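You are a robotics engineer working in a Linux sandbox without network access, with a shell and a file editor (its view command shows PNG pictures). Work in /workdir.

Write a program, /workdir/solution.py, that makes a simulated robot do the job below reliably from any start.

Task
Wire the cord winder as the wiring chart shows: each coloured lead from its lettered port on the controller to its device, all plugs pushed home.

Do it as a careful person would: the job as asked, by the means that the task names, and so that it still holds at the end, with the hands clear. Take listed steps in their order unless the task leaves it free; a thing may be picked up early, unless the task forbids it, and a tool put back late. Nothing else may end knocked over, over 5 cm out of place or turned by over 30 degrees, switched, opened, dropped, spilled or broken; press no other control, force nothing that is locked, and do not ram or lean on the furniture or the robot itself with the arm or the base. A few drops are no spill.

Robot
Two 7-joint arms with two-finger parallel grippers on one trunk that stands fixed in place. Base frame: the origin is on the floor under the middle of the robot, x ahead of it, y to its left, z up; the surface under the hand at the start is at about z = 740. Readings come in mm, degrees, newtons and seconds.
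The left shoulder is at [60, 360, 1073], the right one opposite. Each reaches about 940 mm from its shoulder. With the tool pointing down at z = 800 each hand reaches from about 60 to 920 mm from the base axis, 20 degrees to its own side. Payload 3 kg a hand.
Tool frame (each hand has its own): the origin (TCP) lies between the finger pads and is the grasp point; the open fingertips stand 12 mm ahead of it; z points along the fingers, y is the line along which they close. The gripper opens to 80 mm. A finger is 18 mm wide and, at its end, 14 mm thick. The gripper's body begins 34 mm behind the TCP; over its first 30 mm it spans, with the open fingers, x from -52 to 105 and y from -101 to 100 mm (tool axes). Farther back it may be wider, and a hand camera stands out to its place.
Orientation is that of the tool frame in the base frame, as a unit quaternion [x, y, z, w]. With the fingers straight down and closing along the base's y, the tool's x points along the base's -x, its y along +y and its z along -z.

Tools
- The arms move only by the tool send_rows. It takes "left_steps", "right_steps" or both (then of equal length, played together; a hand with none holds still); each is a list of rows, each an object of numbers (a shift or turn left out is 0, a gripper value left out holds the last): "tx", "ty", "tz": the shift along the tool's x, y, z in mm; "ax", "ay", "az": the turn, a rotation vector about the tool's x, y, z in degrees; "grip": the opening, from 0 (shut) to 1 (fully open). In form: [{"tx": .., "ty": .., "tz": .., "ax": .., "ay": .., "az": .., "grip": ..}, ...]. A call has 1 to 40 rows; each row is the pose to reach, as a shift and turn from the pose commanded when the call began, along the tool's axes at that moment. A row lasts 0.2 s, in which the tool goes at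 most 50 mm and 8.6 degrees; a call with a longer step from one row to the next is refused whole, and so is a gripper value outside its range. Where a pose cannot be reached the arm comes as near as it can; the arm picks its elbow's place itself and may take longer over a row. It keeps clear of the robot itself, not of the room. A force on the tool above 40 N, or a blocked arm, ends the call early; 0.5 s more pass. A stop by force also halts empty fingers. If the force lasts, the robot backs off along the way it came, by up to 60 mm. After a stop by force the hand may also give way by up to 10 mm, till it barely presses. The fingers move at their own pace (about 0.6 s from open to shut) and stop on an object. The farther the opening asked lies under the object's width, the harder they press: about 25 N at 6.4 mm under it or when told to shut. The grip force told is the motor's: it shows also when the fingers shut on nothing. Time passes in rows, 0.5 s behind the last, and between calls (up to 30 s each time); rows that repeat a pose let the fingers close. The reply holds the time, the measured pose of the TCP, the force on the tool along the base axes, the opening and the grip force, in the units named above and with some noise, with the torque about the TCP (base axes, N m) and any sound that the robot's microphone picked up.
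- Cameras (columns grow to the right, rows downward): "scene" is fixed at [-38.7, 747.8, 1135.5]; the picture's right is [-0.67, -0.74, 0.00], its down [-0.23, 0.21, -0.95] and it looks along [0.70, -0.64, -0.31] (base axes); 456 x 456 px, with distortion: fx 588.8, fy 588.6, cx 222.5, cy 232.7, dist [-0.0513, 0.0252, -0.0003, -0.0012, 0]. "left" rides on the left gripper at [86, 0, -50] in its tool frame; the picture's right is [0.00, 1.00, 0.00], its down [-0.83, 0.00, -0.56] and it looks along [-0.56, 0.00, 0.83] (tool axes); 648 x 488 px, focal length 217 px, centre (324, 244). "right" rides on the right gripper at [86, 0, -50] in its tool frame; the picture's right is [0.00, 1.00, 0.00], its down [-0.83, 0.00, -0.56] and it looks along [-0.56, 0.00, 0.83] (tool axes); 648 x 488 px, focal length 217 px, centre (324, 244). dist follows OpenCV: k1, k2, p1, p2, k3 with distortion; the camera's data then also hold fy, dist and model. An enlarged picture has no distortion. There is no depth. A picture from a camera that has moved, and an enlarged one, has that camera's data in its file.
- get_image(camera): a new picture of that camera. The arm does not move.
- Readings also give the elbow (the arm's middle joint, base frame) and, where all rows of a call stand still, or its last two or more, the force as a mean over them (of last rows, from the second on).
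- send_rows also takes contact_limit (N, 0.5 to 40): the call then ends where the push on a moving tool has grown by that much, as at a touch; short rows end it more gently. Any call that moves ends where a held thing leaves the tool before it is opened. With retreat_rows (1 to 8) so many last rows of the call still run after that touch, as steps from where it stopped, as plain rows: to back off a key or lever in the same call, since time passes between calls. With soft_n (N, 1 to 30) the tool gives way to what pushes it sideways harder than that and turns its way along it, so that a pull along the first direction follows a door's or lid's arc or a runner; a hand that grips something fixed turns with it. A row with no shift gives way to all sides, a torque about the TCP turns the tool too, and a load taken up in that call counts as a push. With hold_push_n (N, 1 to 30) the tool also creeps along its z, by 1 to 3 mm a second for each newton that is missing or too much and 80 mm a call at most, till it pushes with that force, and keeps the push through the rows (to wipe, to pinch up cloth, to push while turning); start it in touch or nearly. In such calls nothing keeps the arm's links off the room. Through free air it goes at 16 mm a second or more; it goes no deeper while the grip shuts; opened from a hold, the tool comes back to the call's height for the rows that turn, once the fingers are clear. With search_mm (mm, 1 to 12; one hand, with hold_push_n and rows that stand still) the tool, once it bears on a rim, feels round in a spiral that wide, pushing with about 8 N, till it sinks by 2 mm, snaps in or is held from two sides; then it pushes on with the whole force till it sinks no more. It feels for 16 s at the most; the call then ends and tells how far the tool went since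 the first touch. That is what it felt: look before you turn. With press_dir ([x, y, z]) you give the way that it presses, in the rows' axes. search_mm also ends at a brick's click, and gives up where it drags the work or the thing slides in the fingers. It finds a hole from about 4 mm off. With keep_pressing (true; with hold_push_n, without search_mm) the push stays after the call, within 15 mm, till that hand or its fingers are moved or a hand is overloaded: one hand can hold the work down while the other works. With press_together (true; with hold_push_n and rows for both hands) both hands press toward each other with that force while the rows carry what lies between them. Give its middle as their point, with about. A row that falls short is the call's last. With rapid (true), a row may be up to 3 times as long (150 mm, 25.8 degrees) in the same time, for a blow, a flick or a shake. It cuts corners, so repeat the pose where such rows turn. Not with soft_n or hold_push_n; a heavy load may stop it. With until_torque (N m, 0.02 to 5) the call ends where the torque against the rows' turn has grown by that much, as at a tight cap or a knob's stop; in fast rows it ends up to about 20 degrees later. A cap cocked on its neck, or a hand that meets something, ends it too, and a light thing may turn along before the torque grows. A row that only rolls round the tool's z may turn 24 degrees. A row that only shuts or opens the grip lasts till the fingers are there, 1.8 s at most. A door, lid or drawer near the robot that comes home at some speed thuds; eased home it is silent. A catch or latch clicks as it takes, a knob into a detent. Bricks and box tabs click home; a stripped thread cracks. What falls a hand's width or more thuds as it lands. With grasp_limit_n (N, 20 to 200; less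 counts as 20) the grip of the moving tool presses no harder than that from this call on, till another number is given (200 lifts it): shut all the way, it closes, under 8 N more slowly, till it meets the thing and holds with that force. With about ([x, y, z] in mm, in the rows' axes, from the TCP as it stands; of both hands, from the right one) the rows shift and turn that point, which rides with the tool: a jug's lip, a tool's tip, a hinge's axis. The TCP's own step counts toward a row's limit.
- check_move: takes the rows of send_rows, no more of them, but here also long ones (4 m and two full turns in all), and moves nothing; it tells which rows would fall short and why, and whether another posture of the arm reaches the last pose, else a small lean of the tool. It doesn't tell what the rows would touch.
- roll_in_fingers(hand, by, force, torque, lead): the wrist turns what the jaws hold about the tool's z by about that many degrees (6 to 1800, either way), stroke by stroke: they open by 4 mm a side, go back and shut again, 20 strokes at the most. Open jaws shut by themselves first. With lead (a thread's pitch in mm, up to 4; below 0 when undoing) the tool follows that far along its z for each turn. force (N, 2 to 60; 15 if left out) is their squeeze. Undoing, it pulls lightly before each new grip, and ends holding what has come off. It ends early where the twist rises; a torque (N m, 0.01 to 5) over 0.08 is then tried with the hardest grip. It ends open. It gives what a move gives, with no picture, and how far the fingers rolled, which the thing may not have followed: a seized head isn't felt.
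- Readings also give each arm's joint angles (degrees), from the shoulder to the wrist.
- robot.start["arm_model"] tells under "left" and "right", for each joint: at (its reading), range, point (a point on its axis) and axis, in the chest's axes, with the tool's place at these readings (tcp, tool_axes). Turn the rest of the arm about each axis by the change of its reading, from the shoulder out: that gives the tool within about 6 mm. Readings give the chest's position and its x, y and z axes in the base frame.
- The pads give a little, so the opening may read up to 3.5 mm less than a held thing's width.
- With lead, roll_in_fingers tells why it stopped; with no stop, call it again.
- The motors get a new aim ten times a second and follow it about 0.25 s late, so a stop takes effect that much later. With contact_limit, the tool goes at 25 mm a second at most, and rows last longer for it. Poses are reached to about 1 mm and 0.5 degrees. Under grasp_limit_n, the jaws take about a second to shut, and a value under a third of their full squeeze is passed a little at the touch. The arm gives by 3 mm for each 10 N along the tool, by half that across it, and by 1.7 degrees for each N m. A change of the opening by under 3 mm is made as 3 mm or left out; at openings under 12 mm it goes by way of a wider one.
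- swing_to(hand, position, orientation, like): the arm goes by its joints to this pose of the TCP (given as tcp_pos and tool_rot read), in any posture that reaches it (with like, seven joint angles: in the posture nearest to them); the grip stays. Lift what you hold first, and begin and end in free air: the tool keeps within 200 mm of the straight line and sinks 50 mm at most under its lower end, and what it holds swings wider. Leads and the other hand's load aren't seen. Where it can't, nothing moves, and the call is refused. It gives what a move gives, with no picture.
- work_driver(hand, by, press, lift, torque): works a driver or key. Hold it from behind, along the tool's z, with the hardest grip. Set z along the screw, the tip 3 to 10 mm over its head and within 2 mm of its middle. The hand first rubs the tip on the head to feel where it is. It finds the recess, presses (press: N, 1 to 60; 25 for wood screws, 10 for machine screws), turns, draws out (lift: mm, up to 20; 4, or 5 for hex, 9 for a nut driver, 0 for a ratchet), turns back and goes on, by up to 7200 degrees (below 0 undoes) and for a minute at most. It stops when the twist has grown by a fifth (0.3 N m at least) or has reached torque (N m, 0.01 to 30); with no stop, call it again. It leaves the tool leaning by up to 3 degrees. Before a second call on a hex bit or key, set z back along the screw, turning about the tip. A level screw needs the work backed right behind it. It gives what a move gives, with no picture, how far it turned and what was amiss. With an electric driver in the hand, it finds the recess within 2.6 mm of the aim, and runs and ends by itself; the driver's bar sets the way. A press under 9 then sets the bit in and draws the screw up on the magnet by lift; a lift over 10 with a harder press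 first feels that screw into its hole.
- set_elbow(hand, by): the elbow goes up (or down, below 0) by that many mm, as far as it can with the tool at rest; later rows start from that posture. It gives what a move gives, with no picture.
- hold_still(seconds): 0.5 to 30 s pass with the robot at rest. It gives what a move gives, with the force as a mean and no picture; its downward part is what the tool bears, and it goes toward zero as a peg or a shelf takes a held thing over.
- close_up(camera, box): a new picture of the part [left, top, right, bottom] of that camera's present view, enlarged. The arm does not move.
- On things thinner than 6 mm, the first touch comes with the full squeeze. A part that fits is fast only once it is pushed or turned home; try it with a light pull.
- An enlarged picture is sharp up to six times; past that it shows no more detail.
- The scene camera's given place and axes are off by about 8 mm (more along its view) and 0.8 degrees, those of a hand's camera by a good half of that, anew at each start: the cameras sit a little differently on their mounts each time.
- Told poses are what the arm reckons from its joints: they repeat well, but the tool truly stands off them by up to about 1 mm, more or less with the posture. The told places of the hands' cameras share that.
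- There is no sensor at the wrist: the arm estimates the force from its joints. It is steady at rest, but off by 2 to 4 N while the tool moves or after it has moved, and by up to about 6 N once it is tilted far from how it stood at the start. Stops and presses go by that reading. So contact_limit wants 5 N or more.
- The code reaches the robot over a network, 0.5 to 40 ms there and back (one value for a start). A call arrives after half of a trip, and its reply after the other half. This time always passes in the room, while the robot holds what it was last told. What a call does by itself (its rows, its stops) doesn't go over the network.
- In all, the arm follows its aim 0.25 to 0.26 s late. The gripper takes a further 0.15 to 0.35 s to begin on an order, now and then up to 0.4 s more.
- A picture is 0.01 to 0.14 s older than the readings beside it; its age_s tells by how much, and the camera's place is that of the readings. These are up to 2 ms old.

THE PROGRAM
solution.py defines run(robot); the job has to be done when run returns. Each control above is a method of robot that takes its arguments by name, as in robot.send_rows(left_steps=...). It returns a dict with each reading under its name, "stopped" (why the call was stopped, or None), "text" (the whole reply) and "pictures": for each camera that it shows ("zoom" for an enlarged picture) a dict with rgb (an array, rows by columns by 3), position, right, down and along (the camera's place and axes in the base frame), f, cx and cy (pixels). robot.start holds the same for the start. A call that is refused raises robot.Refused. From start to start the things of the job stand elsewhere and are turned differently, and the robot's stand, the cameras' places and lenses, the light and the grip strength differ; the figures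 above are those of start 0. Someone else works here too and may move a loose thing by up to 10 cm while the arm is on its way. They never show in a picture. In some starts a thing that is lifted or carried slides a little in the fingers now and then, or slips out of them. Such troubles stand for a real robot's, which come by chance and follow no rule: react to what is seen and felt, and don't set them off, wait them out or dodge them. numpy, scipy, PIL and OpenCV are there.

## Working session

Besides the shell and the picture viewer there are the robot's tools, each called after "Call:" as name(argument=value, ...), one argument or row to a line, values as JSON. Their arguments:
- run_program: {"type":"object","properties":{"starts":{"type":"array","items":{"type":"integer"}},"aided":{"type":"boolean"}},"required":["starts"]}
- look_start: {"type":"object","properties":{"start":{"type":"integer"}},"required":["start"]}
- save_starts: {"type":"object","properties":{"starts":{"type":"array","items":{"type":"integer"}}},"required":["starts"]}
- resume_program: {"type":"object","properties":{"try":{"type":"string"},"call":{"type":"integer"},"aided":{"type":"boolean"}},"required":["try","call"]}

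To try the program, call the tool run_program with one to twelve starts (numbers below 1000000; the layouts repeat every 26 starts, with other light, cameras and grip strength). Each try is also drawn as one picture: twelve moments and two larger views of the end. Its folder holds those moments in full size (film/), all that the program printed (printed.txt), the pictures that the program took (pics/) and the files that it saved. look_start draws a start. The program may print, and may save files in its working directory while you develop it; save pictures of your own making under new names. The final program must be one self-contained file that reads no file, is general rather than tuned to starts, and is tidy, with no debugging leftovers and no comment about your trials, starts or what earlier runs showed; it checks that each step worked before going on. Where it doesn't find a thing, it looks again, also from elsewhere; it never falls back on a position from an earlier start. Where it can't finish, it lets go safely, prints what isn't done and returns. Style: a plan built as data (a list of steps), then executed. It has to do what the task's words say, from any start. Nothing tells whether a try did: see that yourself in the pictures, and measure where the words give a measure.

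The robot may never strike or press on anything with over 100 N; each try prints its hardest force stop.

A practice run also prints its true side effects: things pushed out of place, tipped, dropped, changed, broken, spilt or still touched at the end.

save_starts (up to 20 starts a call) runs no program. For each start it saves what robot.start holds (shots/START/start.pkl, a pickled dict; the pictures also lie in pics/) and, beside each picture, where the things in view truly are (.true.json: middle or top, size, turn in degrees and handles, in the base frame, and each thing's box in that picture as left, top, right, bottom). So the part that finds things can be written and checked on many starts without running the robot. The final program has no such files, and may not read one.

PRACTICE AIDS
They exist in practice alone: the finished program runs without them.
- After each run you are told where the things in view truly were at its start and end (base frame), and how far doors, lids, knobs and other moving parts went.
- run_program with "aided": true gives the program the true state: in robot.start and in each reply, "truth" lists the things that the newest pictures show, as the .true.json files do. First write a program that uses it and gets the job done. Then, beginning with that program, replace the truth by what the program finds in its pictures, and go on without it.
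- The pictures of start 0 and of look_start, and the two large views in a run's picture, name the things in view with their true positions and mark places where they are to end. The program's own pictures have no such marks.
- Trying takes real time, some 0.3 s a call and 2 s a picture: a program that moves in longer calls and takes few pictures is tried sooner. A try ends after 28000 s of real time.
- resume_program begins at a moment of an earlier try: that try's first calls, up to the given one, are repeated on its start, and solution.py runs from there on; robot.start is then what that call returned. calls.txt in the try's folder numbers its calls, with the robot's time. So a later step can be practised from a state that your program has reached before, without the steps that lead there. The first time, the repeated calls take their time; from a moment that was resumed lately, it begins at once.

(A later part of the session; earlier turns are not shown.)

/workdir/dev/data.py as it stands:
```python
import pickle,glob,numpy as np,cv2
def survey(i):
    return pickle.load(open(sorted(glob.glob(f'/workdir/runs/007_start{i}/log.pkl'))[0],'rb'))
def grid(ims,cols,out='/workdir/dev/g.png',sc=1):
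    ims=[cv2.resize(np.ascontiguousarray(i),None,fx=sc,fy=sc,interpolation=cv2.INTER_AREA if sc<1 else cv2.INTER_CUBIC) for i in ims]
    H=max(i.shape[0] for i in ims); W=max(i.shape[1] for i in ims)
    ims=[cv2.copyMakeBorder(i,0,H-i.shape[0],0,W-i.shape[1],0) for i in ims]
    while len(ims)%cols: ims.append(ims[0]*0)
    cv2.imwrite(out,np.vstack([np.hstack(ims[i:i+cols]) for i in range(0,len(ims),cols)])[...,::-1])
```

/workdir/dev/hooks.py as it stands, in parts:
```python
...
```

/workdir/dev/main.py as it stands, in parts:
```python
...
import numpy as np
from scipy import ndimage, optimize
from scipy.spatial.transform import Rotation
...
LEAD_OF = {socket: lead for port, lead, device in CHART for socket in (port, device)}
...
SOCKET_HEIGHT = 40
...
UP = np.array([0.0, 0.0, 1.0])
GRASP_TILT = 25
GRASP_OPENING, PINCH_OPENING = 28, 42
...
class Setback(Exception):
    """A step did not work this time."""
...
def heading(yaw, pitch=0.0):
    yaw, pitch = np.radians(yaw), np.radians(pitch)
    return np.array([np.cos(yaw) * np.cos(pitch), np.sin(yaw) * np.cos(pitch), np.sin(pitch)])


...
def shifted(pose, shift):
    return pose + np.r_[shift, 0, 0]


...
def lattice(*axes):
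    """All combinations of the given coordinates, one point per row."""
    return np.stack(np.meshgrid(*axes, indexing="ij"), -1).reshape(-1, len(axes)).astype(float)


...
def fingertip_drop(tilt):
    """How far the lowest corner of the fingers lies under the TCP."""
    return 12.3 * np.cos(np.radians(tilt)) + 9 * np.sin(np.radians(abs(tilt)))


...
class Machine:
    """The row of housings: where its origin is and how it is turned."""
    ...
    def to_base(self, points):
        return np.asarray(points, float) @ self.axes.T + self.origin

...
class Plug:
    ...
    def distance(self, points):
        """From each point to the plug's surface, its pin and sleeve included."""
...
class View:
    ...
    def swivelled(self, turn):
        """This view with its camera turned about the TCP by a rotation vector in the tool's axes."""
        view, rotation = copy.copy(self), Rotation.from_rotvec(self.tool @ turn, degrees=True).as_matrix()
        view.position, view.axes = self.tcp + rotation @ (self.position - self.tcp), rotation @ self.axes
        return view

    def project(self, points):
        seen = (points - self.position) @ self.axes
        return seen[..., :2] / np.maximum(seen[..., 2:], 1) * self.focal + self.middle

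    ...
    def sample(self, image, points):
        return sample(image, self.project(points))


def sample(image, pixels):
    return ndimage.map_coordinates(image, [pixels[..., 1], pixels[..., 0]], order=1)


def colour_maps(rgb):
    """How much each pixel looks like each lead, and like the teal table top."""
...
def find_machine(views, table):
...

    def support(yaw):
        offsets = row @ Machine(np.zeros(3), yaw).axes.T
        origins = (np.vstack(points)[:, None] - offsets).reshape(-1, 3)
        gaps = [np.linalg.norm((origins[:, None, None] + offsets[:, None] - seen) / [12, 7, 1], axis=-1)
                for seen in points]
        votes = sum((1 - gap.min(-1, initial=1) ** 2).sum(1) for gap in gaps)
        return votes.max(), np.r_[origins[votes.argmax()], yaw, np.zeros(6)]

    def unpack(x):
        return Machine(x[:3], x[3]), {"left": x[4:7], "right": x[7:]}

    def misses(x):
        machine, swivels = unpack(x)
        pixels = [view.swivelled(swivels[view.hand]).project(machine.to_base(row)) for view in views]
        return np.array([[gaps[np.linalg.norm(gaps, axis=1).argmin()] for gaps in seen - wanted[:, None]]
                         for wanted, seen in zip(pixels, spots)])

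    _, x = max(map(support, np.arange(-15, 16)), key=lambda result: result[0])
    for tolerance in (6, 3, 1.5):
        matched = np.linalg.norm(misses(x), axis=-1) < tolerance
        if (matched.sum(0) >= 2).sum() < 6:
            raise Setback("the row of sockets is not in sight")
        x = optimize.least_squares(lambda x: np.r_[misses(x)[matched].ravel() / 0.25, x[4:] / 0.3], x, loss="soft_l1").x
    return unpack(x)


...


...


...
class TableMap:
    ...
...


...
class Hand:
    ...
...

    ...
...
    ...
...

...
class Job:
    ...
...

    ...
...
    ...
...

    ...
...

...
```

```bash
    depth = -(rays_across @ offset_across) / slant
    distance = np.linalg.norm(offset_across + depth[:, None] * rays_across, axis=1)
    chord = np.sqrt(np.maximum(PLUG_RADIUS ** 2 - distance ** 2, 0) / slant) * abs(rays_along)
    past_end = abs(offset_along + depth * rays_along) - chord - PLUG_HALF
    return np.maximum(distance - PLUG_RADIUS, past_end * np.sqrt(slant))


def fit_plug(view, maps, lead, centre):
    """Fit a lying plug to the patch of colour near `centre`; its rear is the end with the black sleeve."""
    around = view.project(centre + lattice([-30, 30], [-30, 30], [-8, 8]))
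    low, high = (np.clip(corner, 0, view.rgb.shape[1::-1]) for corner in (around.min(0), around.max(0)))
    stride = max(1, int(max(high - low) / 80))
    pixels = lattice(*[np.arange(int(a), int(b), stride) for a, b in zip(low, high)])
    rays, colour = view.rays(pixels), sample(maps[lead], pixels)
    weight = colour - sample(maps["table"], pixels) - 0.3 * (1 - colour)
    blur = 0.6 * stride * np.linalg.norm(centre - view.position) / view.focal

    def outside(x):
        return outside_body(view, rays, np.r_[x[:2], centre[2]], heading(4 * x[2]))

    def cover(x):
        return weight @ (1 - np.tanh(outside(x) / blur))

    x = climb(cover, max((np.r_[centre[:2], yaw / 4] for yaw in range(0, 180, 15)), key=cover), 2.5)
    centre, yaw, miss = np.r_[x[:2], centre[2]], 4 * x[2], outside(x)
    inner, rim = miss < -1, (miss > 3) & (miss < 10)
    likeness = colour @ inner / max(inner.sum(), 1) - 1.5 * colour @ rim / max(rim.sum(), 1)
    stub, brightness = np.arange(18, 24)[:, None] * heading(yaw), view.rgb.max(2)
    ahead, behind = (np.percentile(view.sample(brightness, centre + UP + s * stub), 25) for s in (1, -1))
    likeness -= 0.4 * ramp(min(ahead, behind) / max(ahead, behind, 1), 0.55, 0.85) + (min(ahead, behind) == 0)
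    return Plug(lead, centre, wrap(yaw if ahead > behind else yaw + 180), likeness)


def plugs_in(view, maps, lead, cells):
    """The plugs of one lead that lie on a grid of 1 mm cells."""
    colour = view.sample(maps[lead], cells)
    filled = ndimage.gaussian_filter(colour, 5)
    peaks = np.argwhere((filled > 0.5) & (filled == ndimage.maximum_filter(filled, 31)))
    wide = ndimage.uniform_filter(colour, 51)
    peaks = sorted(map(tuple, peaks), key=lambda peak: wide[peak])[:5]
    return [plug for plug in (fit_plug(view, maps, lead, cells[peak]) for peak in peaks) if plug.likeness > 0.4]


def rim_steps(view, tones, centres, yaw, angles, radius=PLUG_RADIUS - 0.1):
    """The step in colour across upright circles that face along `yaw`, from 0 to 1 at each angle."""
    ring = np.outer(np.cos(np.radians(angles)), heading(yaw + 90)) + np.outer(np.sin(np.radians(angles)), UP)
    inner, outer = (view.project(centres[..., None, :] + r * ring) for r in (radius - 0.3, radius + 0.3))
    return np.tanh(np.sqrt(sum((sample(tone, outer) - sample(tone, inner)) ** 2 for tone in tones)) / 2.5)


def tones_of(view):
    return [ndimage.gaussian_filter(np.sqrt(channel), 1.5) for channel in np.moveaxis(view.rgb, -1, 0)]


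def fit_held_plug(view, yaw, rear):
    """The middle of a held plug's rear face and its pitch, from its rims as seen from behind."""
    tones, axes = tones_of(view), Machine(rear, yaw).axes
    around, top = np.arange(-215, 36, 6), np.arange(35, 146, 5)

    def rear_rim(shift):
        return rim_steps(view, tones, rear + shift @ axes.T, yaw, around).mean(-1)

    shifts = lattice(np.arange(-12, 12.1, 2), np.arange(-1.5, 1.6, 0.3), np.arange(-8, 8.1, 0.3))
    shift = climb(lambda x: rear_rim(x * [5, 1, 1]), shifts[rear_rim(shifts).argmax()] / [5, 1, 1], 0.2) * [5, 1, 1]
    clarity, rear = rear_rim(shift), rear + axes @ shift
    pitches = np.arange(-20, 20.1, 0.25)
    fronts = rear + 28.5 * np.array([heading(yaw, pitch) for pitch in pitches])
    arcs = fronts[:, None] + PLUG_RADIUS * np.array([heading(yaw + 90, angle) for angle in top])
    on_rear = view.onto_plane(view.project(arcs.reshape(-1, 3)), rear, axes[:, 0]).reshape(arcs.shape)
    in_sight = ramp(np.linalg.norm(on_rear - rear, axis=-1), PLUG_RADIUS + 0.2, PLUG_RADIUS + 0.6)
    evidence = (in_sight * (rim_steps(view, tones, fronts, yaw, top) - 0.25)).mean(1)
    best = (evidence - 0.005 * abs(pitches)).argmax()
    return rear - 0.75 * heading(yaw, pitches[best]), pitches[best], clarity, evidence[best]


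class TableMap:
    """The table in front of the machine as seen from above, one cell per mm, with the loose plugs on it."""
    X, Y = np.arange(-300, 80), np.arange(-920, 300)

    def __init__(self, views, machine, table, obstacles):
        self.machine = machine
        cells = machine.to_base(lattice(self.X, self.Y, [0])).reshape(len(self.X), len(self.Y), 3)
        cells[..., 2] = table + PLUG_RADIUS
        maps = [self.masked_maps(view, obstacles) for view in views]
        self.bare = np.max([view.sample(seen["table"], cells - 5 * UP) for view, seen in zip(views, maps)], 0)
        edge = np.argmax((self.bare > 0.5).mean(1) > 0.4)
        self.edge = self.X[edge]
        found = [plug for view, seen in zip(views, maps) for lead in PIN_LENGTH
                 for plug in plugs_in(view, seen, lead, cells[edge + 2:])]
        self.plugs = []
        for plug in sorted(found, key=lambda plug: -plug.likeness):
            if all(other.lead != plug.lead or np.linalg.norm(other.centre - plug.centre) > 14 for other in self.plugs):
                self.plugs.append(plug)

    def masked_maps(self, view, obstacles):
        mask = np.ones(view.rgb.shape[:2], np.float32)
        for corners in obstacles:
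            outline = view.project(self.machine.to_base(lattice(*zip(*corners))))
            cv2.fillConvexPoly(mask, cv2.convexHull(outline.round().astype(np.int32)), 0)
        return {name: image * mask for name, image in colour_maps(view.rgb).items()}

    def clutter(self, centres, yaw, length, width):
        """The share of a rectangle about each centre that is not bare table."""
        patch = lattice(np.arange(-length / 2, length / 2, 2), np.arange(-width / 2, width / 2, 2), [0])
        cells = self.machine.to_own(centres[..., None, :] + patch @ Machine(centres, yaw).axes.T)
        return 1 - sample(self.bare, cells[..., 1::-1] - [self.Y[0], self.X[0]]).mean(-1)


# ---------------------------------------------------------------- one arm

class Hand:
    """One arm with its gripper and camera."""

    def __init__(self, robot, name):
        self.robot, self.name = robot, name
        self.side = 1 if name == "left" else -1
        self.readings = robot.start
        self.camera_place, self.camera_axes = CAMERA_PLACE, CAMERA_AXES

    def read(self, what):
        return np.array(self.readings[f"{self.name}_{what}"])

    def frame(self):
        return self.read("tcp_pos"), Rotation.from_quat(self.read("tool_rot")).as_matrix()

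    def pose(self):
        position, axes = self.frame()
        yaw, tilt = np.degrees([np.arctan2(-axes[0, 1], axes[1, 1]), np.arctan2(-axes[2, 0], -axes[2, 2])])
        return np.r_[position, wrap(yaw, 30), tilt]

    def rows(self, poses):
        position, axes = self.frame()
        turns = [Rotation.from_matrix(axes.T @ tool_axes(*pose[3:])).as_rotvec(degrees=True) for pose in poses]
        return [dict(zip(("tx", "ty", "tz", "ax", "ay", "az"), map(float, np.r_[(pose[:3] - position) @ axes, turn])))
                for pose, turn in zip(poses, turns)]

    def path(self, waypoints, stride, turn):
        poses = [self.pose()]
        for goal in waypoints:
            change = goal - poses[-1]
            count = int(max(np.linalg.norm(change[:3]) / stride, np.linalg.norm(change[3:]) / turn)) + 1
            poses.extend(np.linspace(poses[-1], goal, count + 1)[1:])
        return poses[1:]

    def send(self, rows, **options):
        self.readings = self.robot.send_rows(**{f"{self.name}_steps": rows}, **options)
        return self.readings["stopped"]

    def move(self, *waypoints, stride=40, opening=None):
        """Go through the waypoints in free air, `stride` mm a row."""
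        grip = {} if opening is None else {"grip": opening / 80}
        for _ in range(3):
            poses = self.path(waypoints, stride, 7) + [waypoints[-1]]
            for first in range(0, len(poses), 40):
                stopped = self.send([row | grip for row in self.rows(poses[first:first + 40])])
                if stopped:
                    raise Setback(stopped)
            miss = abs(self.pose() - waypoints[-1]).max()
            if miss < 1.2:
                return
            if miss > 15:
                break
            waypoints = waypoints[-1:]
        if miss > 3:
            raise Setback(f"the {self.name} arm falls short")

    def feel(self, goal, stride=3, limit=7):
        """Creep toward the goal; True if something was touched on the way."""
        return bool(self.send(self.rows(self.path([goal], stride, 3)), contact_limit=limit))

    def reaches(self, *waypoints):
        reply = self.robot.check_move(**{f"{self.name}_steps": self.rows(self.path(waypoints, 400, 50))})
        return "fall short" not in reply["text"]

    def grip(self, opening, limit=200):
        """Set the fingers and tell how far apart they ended."""
        self.send([{"grip": opening / 80}], grasp_limit_n=limit)
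        return float(self.read("width"))

    def look(self, points=None):
        """A picture from this hand, enlarged to the given points if there are any."""
        if points is None:
            reply = self.robot.get_image(camera=self.name)
        else:
            whole = self.robot.start["pictures"][self.name]
            size = np.array(whole["rgb"].shape[1::-1])
            pixels = View(whole, self).project(points)
            half = np.clip((np.ptp(pixels, axis=0) / size).max(), 1 / 6, 0.95) * size / 2
            middle = np.clip((pixels.min(0) + pixels.max(0)) / 2, half, size - half)
            reply = self.robot.close_up(camera=self.name, box=[int(v) for v in np.r_[middle - half, middle + half]])
        return View(next(iter(reply["pictures"].values())), self)


# ---------------------------------------------------------------- the job

class Job:
    """The steps of the plan, and what they know of the bench."""

    def __init__(self, robot):
        self.hands = [Hand(robot, "left"), Hand(robot, "right")]
        self.table = 740.0
        self.machine = self.map = None
        self.seated = set()

    # ----- looking

    def calibrate_cameras(self):
        for hand in self.hands:
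            hand.move(np.array([470, hand.side * 280, self.table + 200, 0, 0]), opening=80)
            hand.camera_place = hand.camera_place + find_camera_shift(hand.look())

    def find_sockets(self):
        views = []
        for x, height, tilt in ((540, 150, 25), (470, 200, 10), (570, 180, 15)):
            for hand in self.hands:
                for y in (60, 260):
                    hand.move(np.array([x, hand.side * y, self.table + height, 0, tilt]))
                    views.append(hand.look())
                hand.move(np.array([x - 40, hand.side * 400, self.table + height, 0, tilt / 2]))
                views.append(hand.look())
            try:
                self.machine, swivels = find_machine(views, self.table)
                break
            except Setback:
                continue
        else:
            raise Setback("the row of sockets is not in sight")
        for hand in self.hands:
            swivel = Rotation.from_rotvec(swivels[hand.name], degrees=True).as_matrix()
            hand.camera_place, hand.camera_axes = swivel @ hand.camera_place, swivel @ hand.camera_axes
        self.table = self.machine.origin[2] - SOCKET_HEIGHT + 0.4

    def lookout(self, hand):
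        return self.machine.pose(-112, -310 + hand.side * 270, self.table + 200, 0)

    def survey(self):
        """Map the table from both lookouts."""
        for hand in sorted(self.hands, key=lambda hand: hand.side * (hand.pose() - self.lookout(hand))[1]):
            if abs(hand.pose() - self.lookout(hand)).max() > 3 or hand.read("width") < 75:
                self.rise(hand)
                hand.move(self.lookout(hand), opening=80)
        self.map = TableMap([hand.look() for hand in self.hands], self.machine, self.table, self.obstacles(0))

    def look_closer(self, hand, plug):
        """Find a plug again from the hand that hovers over it."""
        view = hand.look(plug.centre + lattice([-35, 35], [-35, 35], [0]))
        cells = plug.centre + lattice(np.arange(-30, 31), np.arange(-30, 31), [0]).reshape(61, 61, 3)
        found = [seen for seen in plugs_in(view, colour_maps(view.rgb), plug.lead, cells)
                 if np.linalg.norm(seen.centre - plug.centre) < 15 and abs(wrap(seen.yaw - plug.yaw)) < 25]
        if not found:
            raise Setback(f"the {plug.lead} plug is no longer where it was seen")
        return max(found, key=lambda seen: seen.likeness)

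    # ----- planning

    def obstacles(self, tail=15):
        plugs = [((-2 * PLUG_HALF - SLEEVE_LENGTH - tail, SOCKET_Y[name] - 9, -9), (0, SOCKET_Y[name] + 9, 9))
                 for name in self.seated]
        return HOUSINGS + plugs

    def fits(self, pose, opening, plug):
        """Whether a hand can come down to this pose without touching the machine or any other plug."""
        outline = hand_outline(pose, opening)
        own = self.machine.to_own(outline)
        for low, high in self.obstacles():
            inside = (own > np.subtract(low, [3, 3, 100])) & (own < np.add(high, 3))
            if inside.all(1).any():
                return False
        return all(other.distance(outline).min() > 1.5 for other in self.map.plugs if other is not plug)

    def grasp_pose(self, plug, clearance=1.0):
        """Fingers on both sides of the body, camera behind it: the grip for plugging in."""
        place = plug.centre - GRASP_SETBACK * heading(plug.yaw)
        return np.r_[place[:2], self.table + fingertip_drop(GRASP_TILT) + clearance, wrap(plug.yaw, 30), GRASP_TILT]

    def pinch_pose(self, plug, turn, tilt):
        """Fingers on the body's two ends, over the pin and the sleeve: the grip for shifting a plug."""
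        yaw = wrap(plug.yaw + turn, 30)
        return np.r_[plug.centre - 16.0 * tool_axes(yaw, tilt)[:, 2], yaw, tilt]

    def hover(self, pose):
        return at_height(pose, self.table + TRAVEL_HEIGHT)

    def seat_pose(self, socket):
        return self.machine.pose(-PLUG_HALF - GRASP_SETBACK, SOCKET_Y[socket], self.machine.origin[2] + 10, GRASP_TILT)

    def hands_for(self, socket, plug):
        middle = (self.machine.socket(socket)[1] + plug.centre[1]) / 2
        return sorted(self.hands, key=lambda hand: -hand.side * middle)

    def loose_plug(self, socket):
        """The plug that is meant for this socket."""
        lead, other = LEAD_OF[socket], OTHER_END[socket]
        plugs = [plug for plug in self.map.plugs if plug.lead == lead]
        if other in self.seated:
            plugs = [plug for plug in plugs
                     if np.linalg.norm(plug.centre - self.machine.socket(other)) < CABLE_SPAN + 120][:1]
        else:
            plugs = sorted(plugs[:2], key=lambda plug: plug.centre[1] * np.sign(SOCKET_Y[other] - SOCKET_Y[socket]))
        if not plugs:
            raise Setback(f"no loose {lead} plug is in sight")
        return plugs[0]

    def anchor(self, lead):
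        """Where the lead is held fast, if one of its ends is plugged in."""
        ends = [name for name in self.seated if LEAD_OF[name] == lead]
        return self.machine.socket(ends[0]) - 40 * self.machine.inward if ends else None

    def slack(self, pose, lead):
        """The pose, moved along the row as far as needed to keep the lead from pulling."""
        anchor = self.anchor(lead)
        if anchor is None:
            return pose
        offset = pose[:3] - anchor
        room = np.sqrt(max(CABLE_SPAN ** 2 - offset[0] ** 2 - offset[2] ** 2, 0))
        return shifted(pose, [0, np.clip(offset[1], -room, room) - offset[1], 0])

    def carry_route(self, grasp, socket):
        z = self.table + CARRY_HEIGHT
        lifted = at_height(grasp, z)
        clear = shifted(lifted, -max(self.machine.to_own(grasp[:3])[0] + TURNING_ROOM, 0) * self.machine.inward)
        lead = LEAD_OF[socket]
        return [shifted(grasp, 20 * UP), self.slack(lifted, lead) if clear is lifted else self.slack(clear, lead),
                self.machine.pose(-TURNING_ROOM, SOCKET_Y[socket], z, GRASP_TILT)]

    def grasping_hand(self, socket, plug, original):
        """A hand that can take the plug where it lies and bring it to the socket, or None."""
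        grasp = self.grasp_pose(plug)
        if self.fits(grasp, GRASP_OPENING, original):
            for hand in self.hands_for(socket, plug):
                if hand.reaches(self.hover(grasp), grasp, *self.carry_route(grasp, socket), self.seat_pose(socket)):
                    return hand
        return None

    def free_places(self, plug, yaws):
        """Places to lay a plug so that it can be grasped, the barest and nearest first."""
        own = self.machine.to_own(plug.centre)
        spots = self.machine.to_base(lattice(np.arange(self.map.edge + 35, -70, 6),
                                             own[1] + np.arange(-140, 141, 10), [own[2]]))
        anchor = self.anchor(plug.lead)
        if anchor is not None:
            spots = spots[np.linalg.norm(spots - anchor, axis=1) < CABLE_SPAN + 20]
        costs = np.concatenate([
            1500 * self.map.clutter(spots, yaw, 60, 24) + 1000 * self.map.clutter(spots, yaw, 44, 64)
            + np.linalg.norm(spots - plug.centre, axis=1) * 0.5 + abs(wrap(yaw - plug.yaw)) for yaw in yaws])
        for index in np.argsort(costs):
            place = Plug(plug.lead, spots[index % len(spots)], yaws[index // len(spots)])
            nudged = Plug(plug.lead, place.centre + 12 * self.machine.inward, place.yaw)
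            if all(self.fits(self.grasp_pose(spot), GRASP_OPENING + 12, plug) for spot in (place, nudged)):
                yield place

    # ----- moving

    def rise(self, hand):
        pose = hand.pose()
        if pose[2] < self.table + TRAVEL_HEIGHT - 5:
            hand.move(self.hover(pose), stride=30)

    def make_room(self, hand, *poses):
        """Take the other hand out of the way of these poses."""
        other = self.hands[self.hands[0] is hand]
        need = max(other.side * (pose[1] - other.pose()[1]) for pose in poses) + 380
        if need > 0:
            other.move(shifted(other.pose(), [-need / 3, other.side * need, 0]))

    def come_down(self, hand, plug, pose_for, opening):
        """Hover over a plug, look again, and lower the open fingers around it."""
        pose = pose_for(plug)
        hand.move(self.hover(pose), shifted(pose, 90 * UP), opening=opening)
        hand.move(shifted(pose, 55 * UP), stride=15)
        seen = self.look_closer(hand, plug)
        pose = pose_for(seen)
        if not self.fits(pose, opening - 2, plug):
            raise Setback(f"there is no room for the fingers at the {plug.lead} plug")
        hand.move(shifted(pose, 45 * UP), shifted(pose, 20 * UP), stride=10)
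        touched = hand.feel(pose)
        log("down", hand.name, plug.lead, "seen", seen.centre, round(seen.yaw), round(seen.likeness, 2), "shift", seen.centre - plug.centre, "touched", touched, hand.pose() - pose)
        if hand.pose()[2] > pose[2] + 7:
            raise Setback(f"something lies in the way of the fingers at the {plug.lead} plug")
        return seen

    def shift(self, socket, plug):
        """Lift a plug by its ends and lay it where a hand can grasp it."""
        options = [(turn, tilt) for tilt in (15, 25, 33) for turn in (90, -90, 75, -75, 105, -105)
                   if self.fits(self.pinch_pose(plug, turn, tilt), PINCH_OPENING, plug)]
        options.sort(key=lambda option: 3 * abs(abs(option[0]) - 90) + abs(self.pinch_pose(plug, *option)[3]) / 4)
        for turn, tilt in options[:4]:
            pinch = self.pinch_pose(plug, turn, tilt)
            hand = next((hand for hand in self.hands_for(socket, plug) if hand.reaches(self.hover(pinch), pinch)), None)
            if hand:
                break
        else:
            raise Setback(f"the {plug.lead} plug cannot be reached where it lies")
        places = self.free_places(plug, [plug.yaw])
        for place, _ in zip(places, range(40)):
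            goal = self.pinch_pose(place, turn, tilt)
            if self.fits(goal, PINCH_OPENING, plug) and self.grasping_hand(socket, place, plug):
                break
        else:
            raise Setback(f"there is no free place for the {plug.lead} plug")
        log("shift", plug.lead, plug.centre, round(plug.yaw), "to", place.centre, turn, tilt)
        self.make_room(hand, pinch, goal)
        self.come_down(hand, plug, lambda seen: self.pinch_pose(seen, turn, tilt), PINCH_OPENING)
        width = hand.grip(0, limit=20)
        log("pinch width", width)
        if not 26 < width < 34:
            raise Setback(f"the {plug.lead} plug is not between the fingers")
        hand.move(shifted(hand.pose(), 24 * UP - 5 * self.machine.inward), shifted(goal, 24 * UP), shifted(goal, 9 * UP), stride=10)
        hand.feel(shifted(goal, UP))
        hand.grip(PINCH_OPENING)

    def grasp(self, hand, plug):
        self.come_down(hand, plug, lambda seen: self.grasp_pose(seen, CLEARANCE), GRASP_OPENING)
        width = hand.grip(0)
        log("grasp width", width, hand.read("grip_force"))
        if not 12 < width < 15.8:
            raise Setback(f"the {plug.lead} plug is not alone between the fingers")
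        position, axes = hand.frame()
        rear = position + (GRASP_SETBACK - PLUG_HALF) * heading(hand.pose()[3])
        return (np.r_[rear[:2], self.table + PLUG_RADIUS] - position) @ axes

    def aim(self, hand, socket, rear):
        """From just under the socket, see how the plug sits in the fingers; the pose that has it pushed home."""
        inward, hole = self.machine.inward, self.machine.socket(socket)
        length = 2 * PLUG_HALF + PIN_LENGTH[LEAD_OF[socket]]
        place = hole - (length + 18) * inward - 14 * UP - tool_axes(self.machine.yaw, GRASP_TILT) @ rear
        pose = np.r_[place, self.machine.yaw, GRASP_TILT]
        hand.move(at_height(pose, max(hand.pose()[2], pose[2])), pose, stride=12)
        position, axes = hand.frame()
        view = hand.look(np.vstack([position + axes @ rear + lattice([0], [-12, 12], [-14, 12]), hole + 12 * UP]))
        yaw, tilt = hand.pose()[3:]
        seen, pitch, clarity, ev = fit_held_plug(view, yaw, position + axes @ rear)
        size = int(7 * view.focal / np.linalg.norm(hole - view.position))
        spots = view.onto_plane(dark_spots(view, size), hole, inward)
        log("aim", socket, "rear", seen - position - axes @ rear, "pitch", pitch, "clarity %.2f %.2f" % (clarity, ev), "holes", [s - hole for s in spots if np.linalg.norm(s - hole) < 8])
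        debug_view(view, seen, yaw, pitch, spots, socket)
        hole = min((spot for spot in spots if np.linalg.norm(spot - hole) < 3), default=hole, key=lambda spot: np.linalg.norm(spot - hole))
        tilt -= pitch
        if clarity < 0.35 or not 17 < tilt < 42:
            raise Setback(f"the {LEAD_OF[socket]} plug sits badly in the fingers")
        rear = (seen - position) @ axes
        return np.r_[hole - 2 * PLUG_HALF * inward - tool_axes(self.machine.yaw, tilt) @ rear, self.machine.yaw, tilt]

    def push_home(self, hand, socket, home):
        inward = self.machine.inward
        pin = PIN_LENGTH[LEAD_OF[socket]]
        hand.move(shifted(home, -(pin + 12) * inward), shifted(home, -(pin + 4) * inward), stride=6)
        touched = hand.feel(shifted(home, -3 * inward), limit=8)
        log("enter", touched, hand.pose() - home, hand.read("ft_force"), hand.readings.get("heard"))
        heard = "snap" in hand.readings["text"]
        for search in ({"search_mm": 4}, {}):
            if heard and not search:
                break
            direction = [float(v) for v in inward @ hand.frame()[1]]
            hand.send([{}] * 10, hold_push_n=28, press_dir=direction, **search)
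            heard = heard or "snap" in hand.readings["text"]
            log("push", search, hand.pose() - home, hand.read("ft_force"), hand.read("mean force"), hand.readings.get("heard"), hand.readings["time"], (hand.readings["stopped"] or "")[30:80])
        if not heard:
            raise Setback(f"the plug did not snap into {socket}")

    def let_go(self, hand, opening):
        hand.grip(opening)
        pose = hand.pose()
        hand.move(shifted(pose, -30 * tool_axes(*pose[3:])[:, 2]), stride=10)

    def put_down(self, hand, plug):
        """After a setback: lay a plug that is still held on a free place, and open the fingers."""
        if 12 < hand.read("width") < 15.8:
            pose = hand.pose()
            back = max(self.machine.to_own(pose[:3])[0] + TURNING_ROOM, 0)
            hand.move(shifted(pose, -min(back, 45) * self.machine.inward), stride=5)
            below = Plug(plug.lead, np.r_[pose[:2], plug.centre[2]], pose[3])
            place = next(self.free_places(below, [pose[3]]), below)
            goal = self.grasp_pose(place, 5)
            hand.move(at_height(hand.pose(), self.table + CARRY_HEIGHT), at_height(goal, self.table + CARRY_HEIGHT), shifted(goal, 15 * UP), stride=12)
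            hand.feel(goal)
        self.let_go(hand, GRASP_OPENING)

    def connect(self, socket):
        """Bring the right plug to this socket and push it home."""
        for _ in range(3):
            self.survey()
            plug = self.loose_plug(socket)
            hand = self.grasping_hand(socket, plug, plug)
            log("==", socket, plug.lead, plug.centre, round(plug.yaw), round(plug.likeness, 2), hand and hand.name, "of", len(self.map.plugs), "t", self.hands[0].readings["time"])
            debug_map(self.map, socket)
            if hand:
                break
            try:
                self.shift(socket, plug)
            finally:
                for hand in self.hands:
                    if hand.read("width") < PINCH_OPENING - 4:
                        hand.grip(PINCH_OPENING)
        else:
            raise Setback(f"the {plug.lead} plug does not stay where it can be grasped")
        self.make_room(hand, self.grasp_pose(plug), self.seat_pose(socket))
        try:
            rear = self.grasp(hand, plug)
        except Setback:
            hand.grip(GRASP_OPENING)
            raise
        try:
            hand.move(*self.carry_route(hand.pose(), socket), stride=15)
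            self.push_home(hand, socket, self.aim(hand, socket, rear))
        except Setback as setback:
            log("setback", setback)
            self.put_down(hand, plug)
            raise
        self.seated.add(socket)
        self.let_go(hand, GRASP_OPENING)

    def park(self):
        self.survey()


CLEARANCE = 4.2
PLAN = [("calibrate_cameras",), ("find_sockets",)] + [
    ("connect", socket) for socket in ("C", "B", "sensor", "lamp", "A", "D", "counter", "motor")] + [("park",)]


def run(robot):
    job, todo, setbacks = Job(robot), list(PLAN), Counter()
    while todo:
        step = todo.pop(0)
        try:
            getattr(job, step[0])(*step[1:])
            if step[0] == "find_sockets": log(job.machine, [h.camera_place for h in job.hands])
        except Setback as setback:
            print(*step, "-", setback)
            setbacks[step] += 1
            if setbacks[step] < 3:
                todo.insert(0 if setbacks[step] < 2 else len(todo) - 1, step)
    print("seated:", len(job.seated))
EOF
cat > dev/hooks.py <<'EOF'


# ---- development hooks
import os
np.set_printoptions(precision=1, suppress=True, linewidth=200)
_n = [0]
def log(*a):
    with open("log.txt", "a") as f: print(*a, file=f)
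def debug_view(view, rear, yaw, pitch, spots, name):
    import pickle
    _n[0] += 1
    v = copy.copy(view); v.rgb = view.rgb.astype(np.uint8)
    pickle.dump(dict(v.__dict__, rear=rear, yaw=yaw, pitch=pitch, name=name), open(f"aim{_n[0]:02d}_{name}.pkl", "wb"))
    im = view.rgb.astype(np.uint8).copy()
    ring = PLUG_RADIUS * np.array([heading(yaw + 90, a) for a in range(0, 360, 12)])
    for d, c in ((0.75, (255, 0, 255)), (29.25, (0, 255, 0))):
        for u in view.project(rear + d * heading(yaw, pitch) + ring): cv2.circle(im, tuple(int(round(x)) for x in u), 2, c, -1)
    for u in view.project(spots): cv2.circle(im, tuple(int(round(x)) for x in u), 4, (255, 255, 0), -1)
    cv2.imwrite(f"aim{_n[0]:02d}_{name}.jpg", im[::-1, ::-1, ::-1])
def debug_map(m, name):
    _n[0] += 1
    im = np.repeat((m.bare[..., None] * 200).astype(np.uint8), 3, 2)
    for p in m.plugs:
        o = m.machine.to_own(np.array([p.centre, p.centre + 30 * heading(p.yaw)]))[:, 1::-1] - [m.Y[0], m.X[0]]
        cv2.arrowedLine(im, *[tuple(int(x) for x in q) for q in o], {"red": (0, 0, 255), "blue": (255, 80, 0), "yellow": (0, 255, 255), "white": (255, 255, 255)}[p.lead], 2)
    cv2.imwrite(f"map{_n[0]:02d}_{name}.jpg", im[::-1, ::-1])
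EOF
cat > dev/build.sh <<'EOF'
#!/bin/bash
cd /workdir; cat dev/main.py dev/hooks.py > solution.py; python -c "import solution" && echo built
EOF
chmod +x dev/build.sh; dev/build.sh
cat > /tmp/t.py <<'EOF'
import sys,time; sys.path.insert(0,'/workdir'); sys.path.insert(0,'/workdir/dev')
from solution import *
from data import survey,grid
from gauge import plugs_truth
import pickle
class R0: start={}
def mk(h,e):
    h.readings=e['last'];return View(e['pic'],h)
for i in range(12):
    L=survey(i);H={n:Hand(R0,n) for n in('left','right')}
    for e in L:
        if e['tag']=='open': h=H[e['cam']];h.camera_place=h.camera_place+find_camera_shift(mk(h,e))
    t=time.time()
    m,sw=find_machine([mk(H[e['cam']],e) for e in L if e['tag'] in('row0','row1','top')],740);t=time.time()-t
    for h in H.values():
        s=Rotation.from_rotvec(sw[h.name],degrees=True).as_matrix();h.camera_place,h.camera_axes=s@h.camera_place,s@h.camera_axes
    T=TableMap([mk(H[e['cam']],e) for e in L if e['tag']=='top'],m,740,HOUSINGS)
    tr=plugs_truth(i);s=''
    for p in T.plugs:
        c=min([t for t in tr if t[0]==p.lead],key=lambda t:np.linalg.norm(t[1]-p.centre))
        d=(p.centre-c[1])[:2];s+=f" {p.lead[0]}{p.likeness:.2f}({d[0]:.0f},{d[1]:.0f},{wrap(p.yaw-np.degrees(np.arctan2(c[2][1],c[2][0]))):.0f})"
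    print(i,m.origin,round(m.yaw,2),'%.1fs'%t,s)
    if i==0: H0=H
h=H0['left']
for e in pickle.load(open('/workdir/runs/008_start0/log.pkl','rb'))[:5]:
    v=mk(h,e);g=v.tcp+[-10,0,-8.4];t=time.time();r,p,c,ev=fit_held_plug(v,h.pose()[3],g);print(r,r-g,p,c,ev,time.time()-t)
EOF
python /tmp/t.py
```

```text
built
0 [687.98 390.16 780.26] 0.02 5.8s  y0.98(1,0,1) y0.98(2,1,2) b0.94(2,1,-1) r0.92(1,0,2) b0.91(2,0,-2) r0.88(1,1,-6) w0.85(2,-0,-1) w0.85(2,1,-0)
1 [786.66 240.84 779.14] 0.09 8.9s  b0.99(-2,2,1) y0.99(-0,1,2) y0.98(-1,1,1) b0.98(-1,-0,-1) r0.97(-1,2,1) w0.93(-1,1,-0) w0.92(-0,1,1) r0.87(-1,0,-1)
2 [687.18 240.   779.31] 0.04 8.8s  y0.96(-0,1,1) y0.95(-0,1,-1) r0.94(-0,0,-1) b0.94(1,0,-0) r0.94(0,-1,3) b0.93(0,1,-0) w0.92(0,1,0) w0.92(1,0,-0)
3 [686.52 239.5  779.01] 0.05 6.4s  y0.98(0,0,0) y0.98(-1,-1,2) w0.95(1,-0,2) b0.93(0,-1,1) b0.93(0,0,0) w0.93(-0,0,-0) r0.92(-1,-1,1) r0.91(-1,0,1)
4 [787.16 239.29 778.09] -0.08 9.9s  y0.97(-2,0,4) y0.97(-3,-0,-0) r0.96(-2,-0,-2) r0.94(-3,-0,-0) w0.93(-2,-1,1) w0.92(-1,0,-0) b0.89(-2,-0,2) b0.89(-1,-0,-1) y0.42(-3,42,167)
5 [787.3  339.29 779.4 ] -0.1 8.2s  r0.99(-1,-0,1) r0.99(-1,-1,2) b0.99(-0,-0,-0) b0.98(-0,0,1) y0.93(-1,0,0) y0.93(-1,-0,0) w0.87(0,0,-0) w0.86(-0,-0,-1)
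6 [786.58 290.05 778.2 ] -0.06 9.4s  r0.98(-2,0,-1) b0.96(-1,0,-0) r0.96(-2,0,3) b0.96(-2,1,-0) w0.93(-1,2,1) y0.93(-2,1,-2) y0.91(-2,1,0)
7 [786.47 391.09 780.02] 0.18 9.5s  r0.98(1,1,-1) r0.97(0,1,-3) b0.97(1,1,-0) b0.95(1,0,0) y0.89(1,2,-1) y0.89(-0,2,-2) w0.86(0,1,0) w0.79(1,1,0)
8 [688.07 240.06 780.34] -0.03 7.6s  y0.96(2,-1,0) y0.96(1,-1,-0) r0.95(2,-1,-1) b0.94(1,-1,1) r0.94(1,-0,-0) b0.93(2,1,2) w0.92(1,0,-0) w0.88(2,1,1) r0.51(66,-272,-125)
9 [687.27 289.85 779.36] 0.01 4.5s  y0.99(0,1,3) y0.99(-0,0,1) r0.98(0,-0,2) r0.98(0,0,1) b0.94(0,1,1) b0.93(-0,-0,0) w0.93(0,0,2) w0.91(1,1,-0)
10 [688.37 239.56 779.96] -0.06 7.0s  r0.98(1,-0,1) y0.95(2,1,-1) y0.95(1,0,-0) b0.93(1,-0,1) w0.93(2,0,1) r0.93(1,-0,1) w0.92(1,-0,-1) b0.92(1,0,1)
11 [788.13 389.59 780.03] -0.07 7.6s  b1.00(1,-0,3) b0.99(0,-0,1) r0.97(1,1,-1) r0.96(1,0,2) w0.91(1,-1,2) y0.88(-0,-1,-3) w0.87(0,0,-1) y0.87(1,0,-2)
[610.97 270.04 765.34] [ 1.27  0.24 -2.16] 2.0 0.6808856 0.6361427656982256 0.12767577171325684
[620.5  269.48 777.52] [ 0.6   0.28 -1.98] 1.75 0.63270015 0.6210528067920519 0.12611961364746094
[646.68 270.22 786.99] [9.38 0.32 7.79] 0.0 0.6325269 0.0 0.12406301498413086
[644.47 270.64 779.36] [-1.43  0.44 -1.34] 0.25 0.69809633 0.715747976698479 0.12248873710632324
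[655.02 270.49 779.45] [-2.58  0.49 -1.05] 0.0 0.78458476 0.74186611952989 0.12211227416992188
```

```bash
cd /workdir; python - <<'EOF'
s=open('dev/main.py').read()
s=s.replace('''def fit_held_plug(view, yaw, rear):
    """The middle of a held plug's rear face and its pitch, from its rims as seen from behind."""
    tones, axes = tones_of(view), Machine(rear, yaw).axes
    around, top = np.arange(-215, 36, 6), np.arange(35, 146, 5)

    def rear_rim(shift):
        return rim_steps(view, tones, rear + shift @ axes.T, yaw, around).mean(-1)
''','''def fit_held_plug(view, lead, yaw, rear):
    """The middle of a held plug's rear face and its pitch, from its rims as seen from behind."""
    tones, axes = tones_of(view), Machine(rear, yaw).axes
    colour = ndimage.gaussian_filter(colour_maps(view.rgb)[lead], 3)
    around, top = np.arange(-215, 36, 6), np.arange(35, 146, 5)
    face = 6 * np.array([heading(yaw + 90, angle) for angle in range(0, 360, 20)])
    sleeve = 3.2 * np.array([heading(yaw + 90, angle) for angle in range(0, 181, 20)]) - 2 * heading(yaw)

    def rear_rim(shift):
        middle = rear + shift @ axes.T
        on_face, on_sleeve = (view.sample(colour, middle[..., None, :] + ring).mean(-1) for ring in (face, sleeve))
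        return 0.6 * rim_steps(view, tones, middle, yaw, around).mean(-1) + 0.4 * (on_face - on_sleeve)
''')
s=s.replace("fit_held_plug(view, yaw, position + axes @ rear)","fit_held_plug(view, LEAD_OF[socket], yaw, position + axes @ rear)")
s=s.replace('''    def misses(x):
        machine, swivels = unpack(x)
        pixels = [view.swivelled(swivels[view.hand]).project(machine.to_base(row)) for view in views]
        return np.array([[gaps[np.linalg.norm(gaps, axis=1).argmin()] for gaps in seen - wanted[:, None]]
                         for wanted, seen in zip(pixels, spots)])

    _, x = max(map(support, np.arange(-15, 16)), key=lambda result: result[0])
    for tolerance in (6, 3, 1.5):
        matched = np.linalg.norm(misses(x), axis=-1) < tolerance
        if (matched.sum(0) >= 2).sum() < 6:
            raise Setback("the row of sockets is not in sight")
        x = optimize.least_squares(lambda x: np.r_[misses(x)[matched].ravel() / 0.25, x[4:] / 0.3], x, loss="soft_l1").x
    return unpack(x)
''','''    def expected(x):
        machine, swivels = unpack(x)
        return np.array([view.swivelled(swivels[view.hand]).project(machine.to_base(row)) for view in views])

    def misfit(x, nearest, matched):
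        return np.r_[(expected(x) - nearest)[matched].ravel() / 0.25, x[4:] / 0.3]

    _, x = max(map(support, np.arange(-15, 16)), key=lambda result: result[0])
    for tolerance in (6, 3, 1.5):
        nearest = np.array([seen[distance.cdist(wanted, seen).argmin(1)] for wanted, seen in zip(expected(x), spots)])
        matched = np.linalg.norm(expected(x) - nearest, axis=-1) < tolerance
        if (matched.sum(0) >= 2).sum() < 6:
            raise Setback("the row of sockets is not in sight")
        x = optimize.least_squares(misfit, x, args=(nearest, matched), loss="soft_l1").x
    return unpack(x)
''')
s=s.replace('''        gaps = [np.linalg.norm((origins[:, None, None] + offsets[:, None] - seen) / [12, 7, 1], axis=-1)
                for seen in points]
        votes = sum((1 - gap.min(-1, initial=1) ** 2).sum(1) for gap in gaps)
''','''        gaps = [tree.query((origins[:, None] + offsets) / leeway)[0] for tree in trees]
        votes = sum(np.maximum(1 - gap ** 2, 0).sum(1) for gap in gaps)
''')
s=s.replace('''
    def support(yaw):''','''    leeway = np.array([12, 7, 1])
    trees = [spatial.KDTree(seen / leeway) for seen in points]

    def support(yaw):''')
s=s.replace("nearest = np.array([seen[distance.cdist(wanted, seen).argmin(1)] for wanted, seen in zip(expected(x), spots)])","nearest = np.array([seen[spatial.KDTree(seen).query(wanted)[1]] for wanted, seen in zip(expected(x), spots)])")
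s=s.replace("from scipy import ndimage, optimize","from scipy import ndimage, optimize, spatial")
s=s.replace('''        self.table = self.machine.origin[2] - SOCKET_HEIGHT + 0.4
''','''        self.table = self.machine.origin[2] - SOCKET_HEIGHT

    def feel_table(self):
        """Find the table's height by a light touch of each hand on a bare spot."""
        self.survey()
        heights = []
        for hand in self.hands:
            spots = self.machine.to_base(lattice(np.arange(self.map.edge + 25, -120, 5),
                                                 -310 + hand.side * np.arange(190, 400, 10), [0]))
            poses = [np.r_[spot[:2], self.table + fingertip_drop(GRASP_TILT), self.machine.yaw, GRASP_TILT]
                     for spot in spots[np.argsort(self.map.clutter(spots, self.machine.yaw, 44, 70))]]
            pose = next(pose for pose in poses if self.fits(pose, GRASP_OPENING, None))
            hand.move(self.hover(pose), shifted(pose, 40 * UP), opening=GRASP_OPENING)
            hand.move(shifted(pose, 8 * UP), stride=10)
            if hand.feel(shifted(pose, -7 * UP), stride=2, limit=6):
                heights.append(hand.pose()[2] - fingertip_drop(hand.pose()[4]))
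            self.rise(hand)
        log("table", self.table, heights)
        if not heights:
            raise Setback("the table was not felt")
        self.table = np.mean([height for height in heights if height < min(heights) + 2])
''')
s=s.replace('''("find_sockets",)] + [''','''("find_sockets",), ("feel_table",)] + [''')
open('dev/main.py','w').write(s)
EOF
dev/build.sh; sed -i 's/fit_held_plug(v,h/fit_held_plug(v,"white",h/; s/range(12)/range(2)/' /tmp/t.py; python /tmp/t.py
```

```text
built
0 [687.98 390.16 780.26] 0.02 1.1s  y0.98(1,0,1) y0.98(2,1,2) b0.94(2,1,-1) r0.92(1,0,2) b0.91(2,0,-2) r0.88(1,1,-6) w0.85(2,-0,-1) w0.85(2,1,-0)
1 [786.66 240.84 779.14] 0.09 1.3s  b0.99(-2,2,1) y0.99(-0,1,2) y0.98(-1,1,1) b0.98(-1,-0,-1) r0.97(-1,2,1) w0.93(-1,1,-0) w0.92(-0,1,1) r0.87(-1,0,-1)
[610.68 270.05 765.42] [ 0.98  0.25 -2.08] 2.0 0.75625265 0.6344780649827875 0.1610121726989746
[620.46 269.5  777.51] [ 0.56  0.3  -1.99] 1.75 0.7010147 0.6179504420446313 0.16730809211730957
[637.17 270.22 777.27] [-0.13  0.32 -1.93] 2.5 0.6932205 0.6883254258529 0.16846704483032227
[645.24 270.6  779.08] [-0.66  0.4  -1.62] 0.75 0.81198716 0.7276973413384479 0.16486907005310059
[655.55 270.45 779.28] [-2.05  0.45 -1.22] 0.25 0.86021745 0.741777487423109 0.16571474075317383
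```

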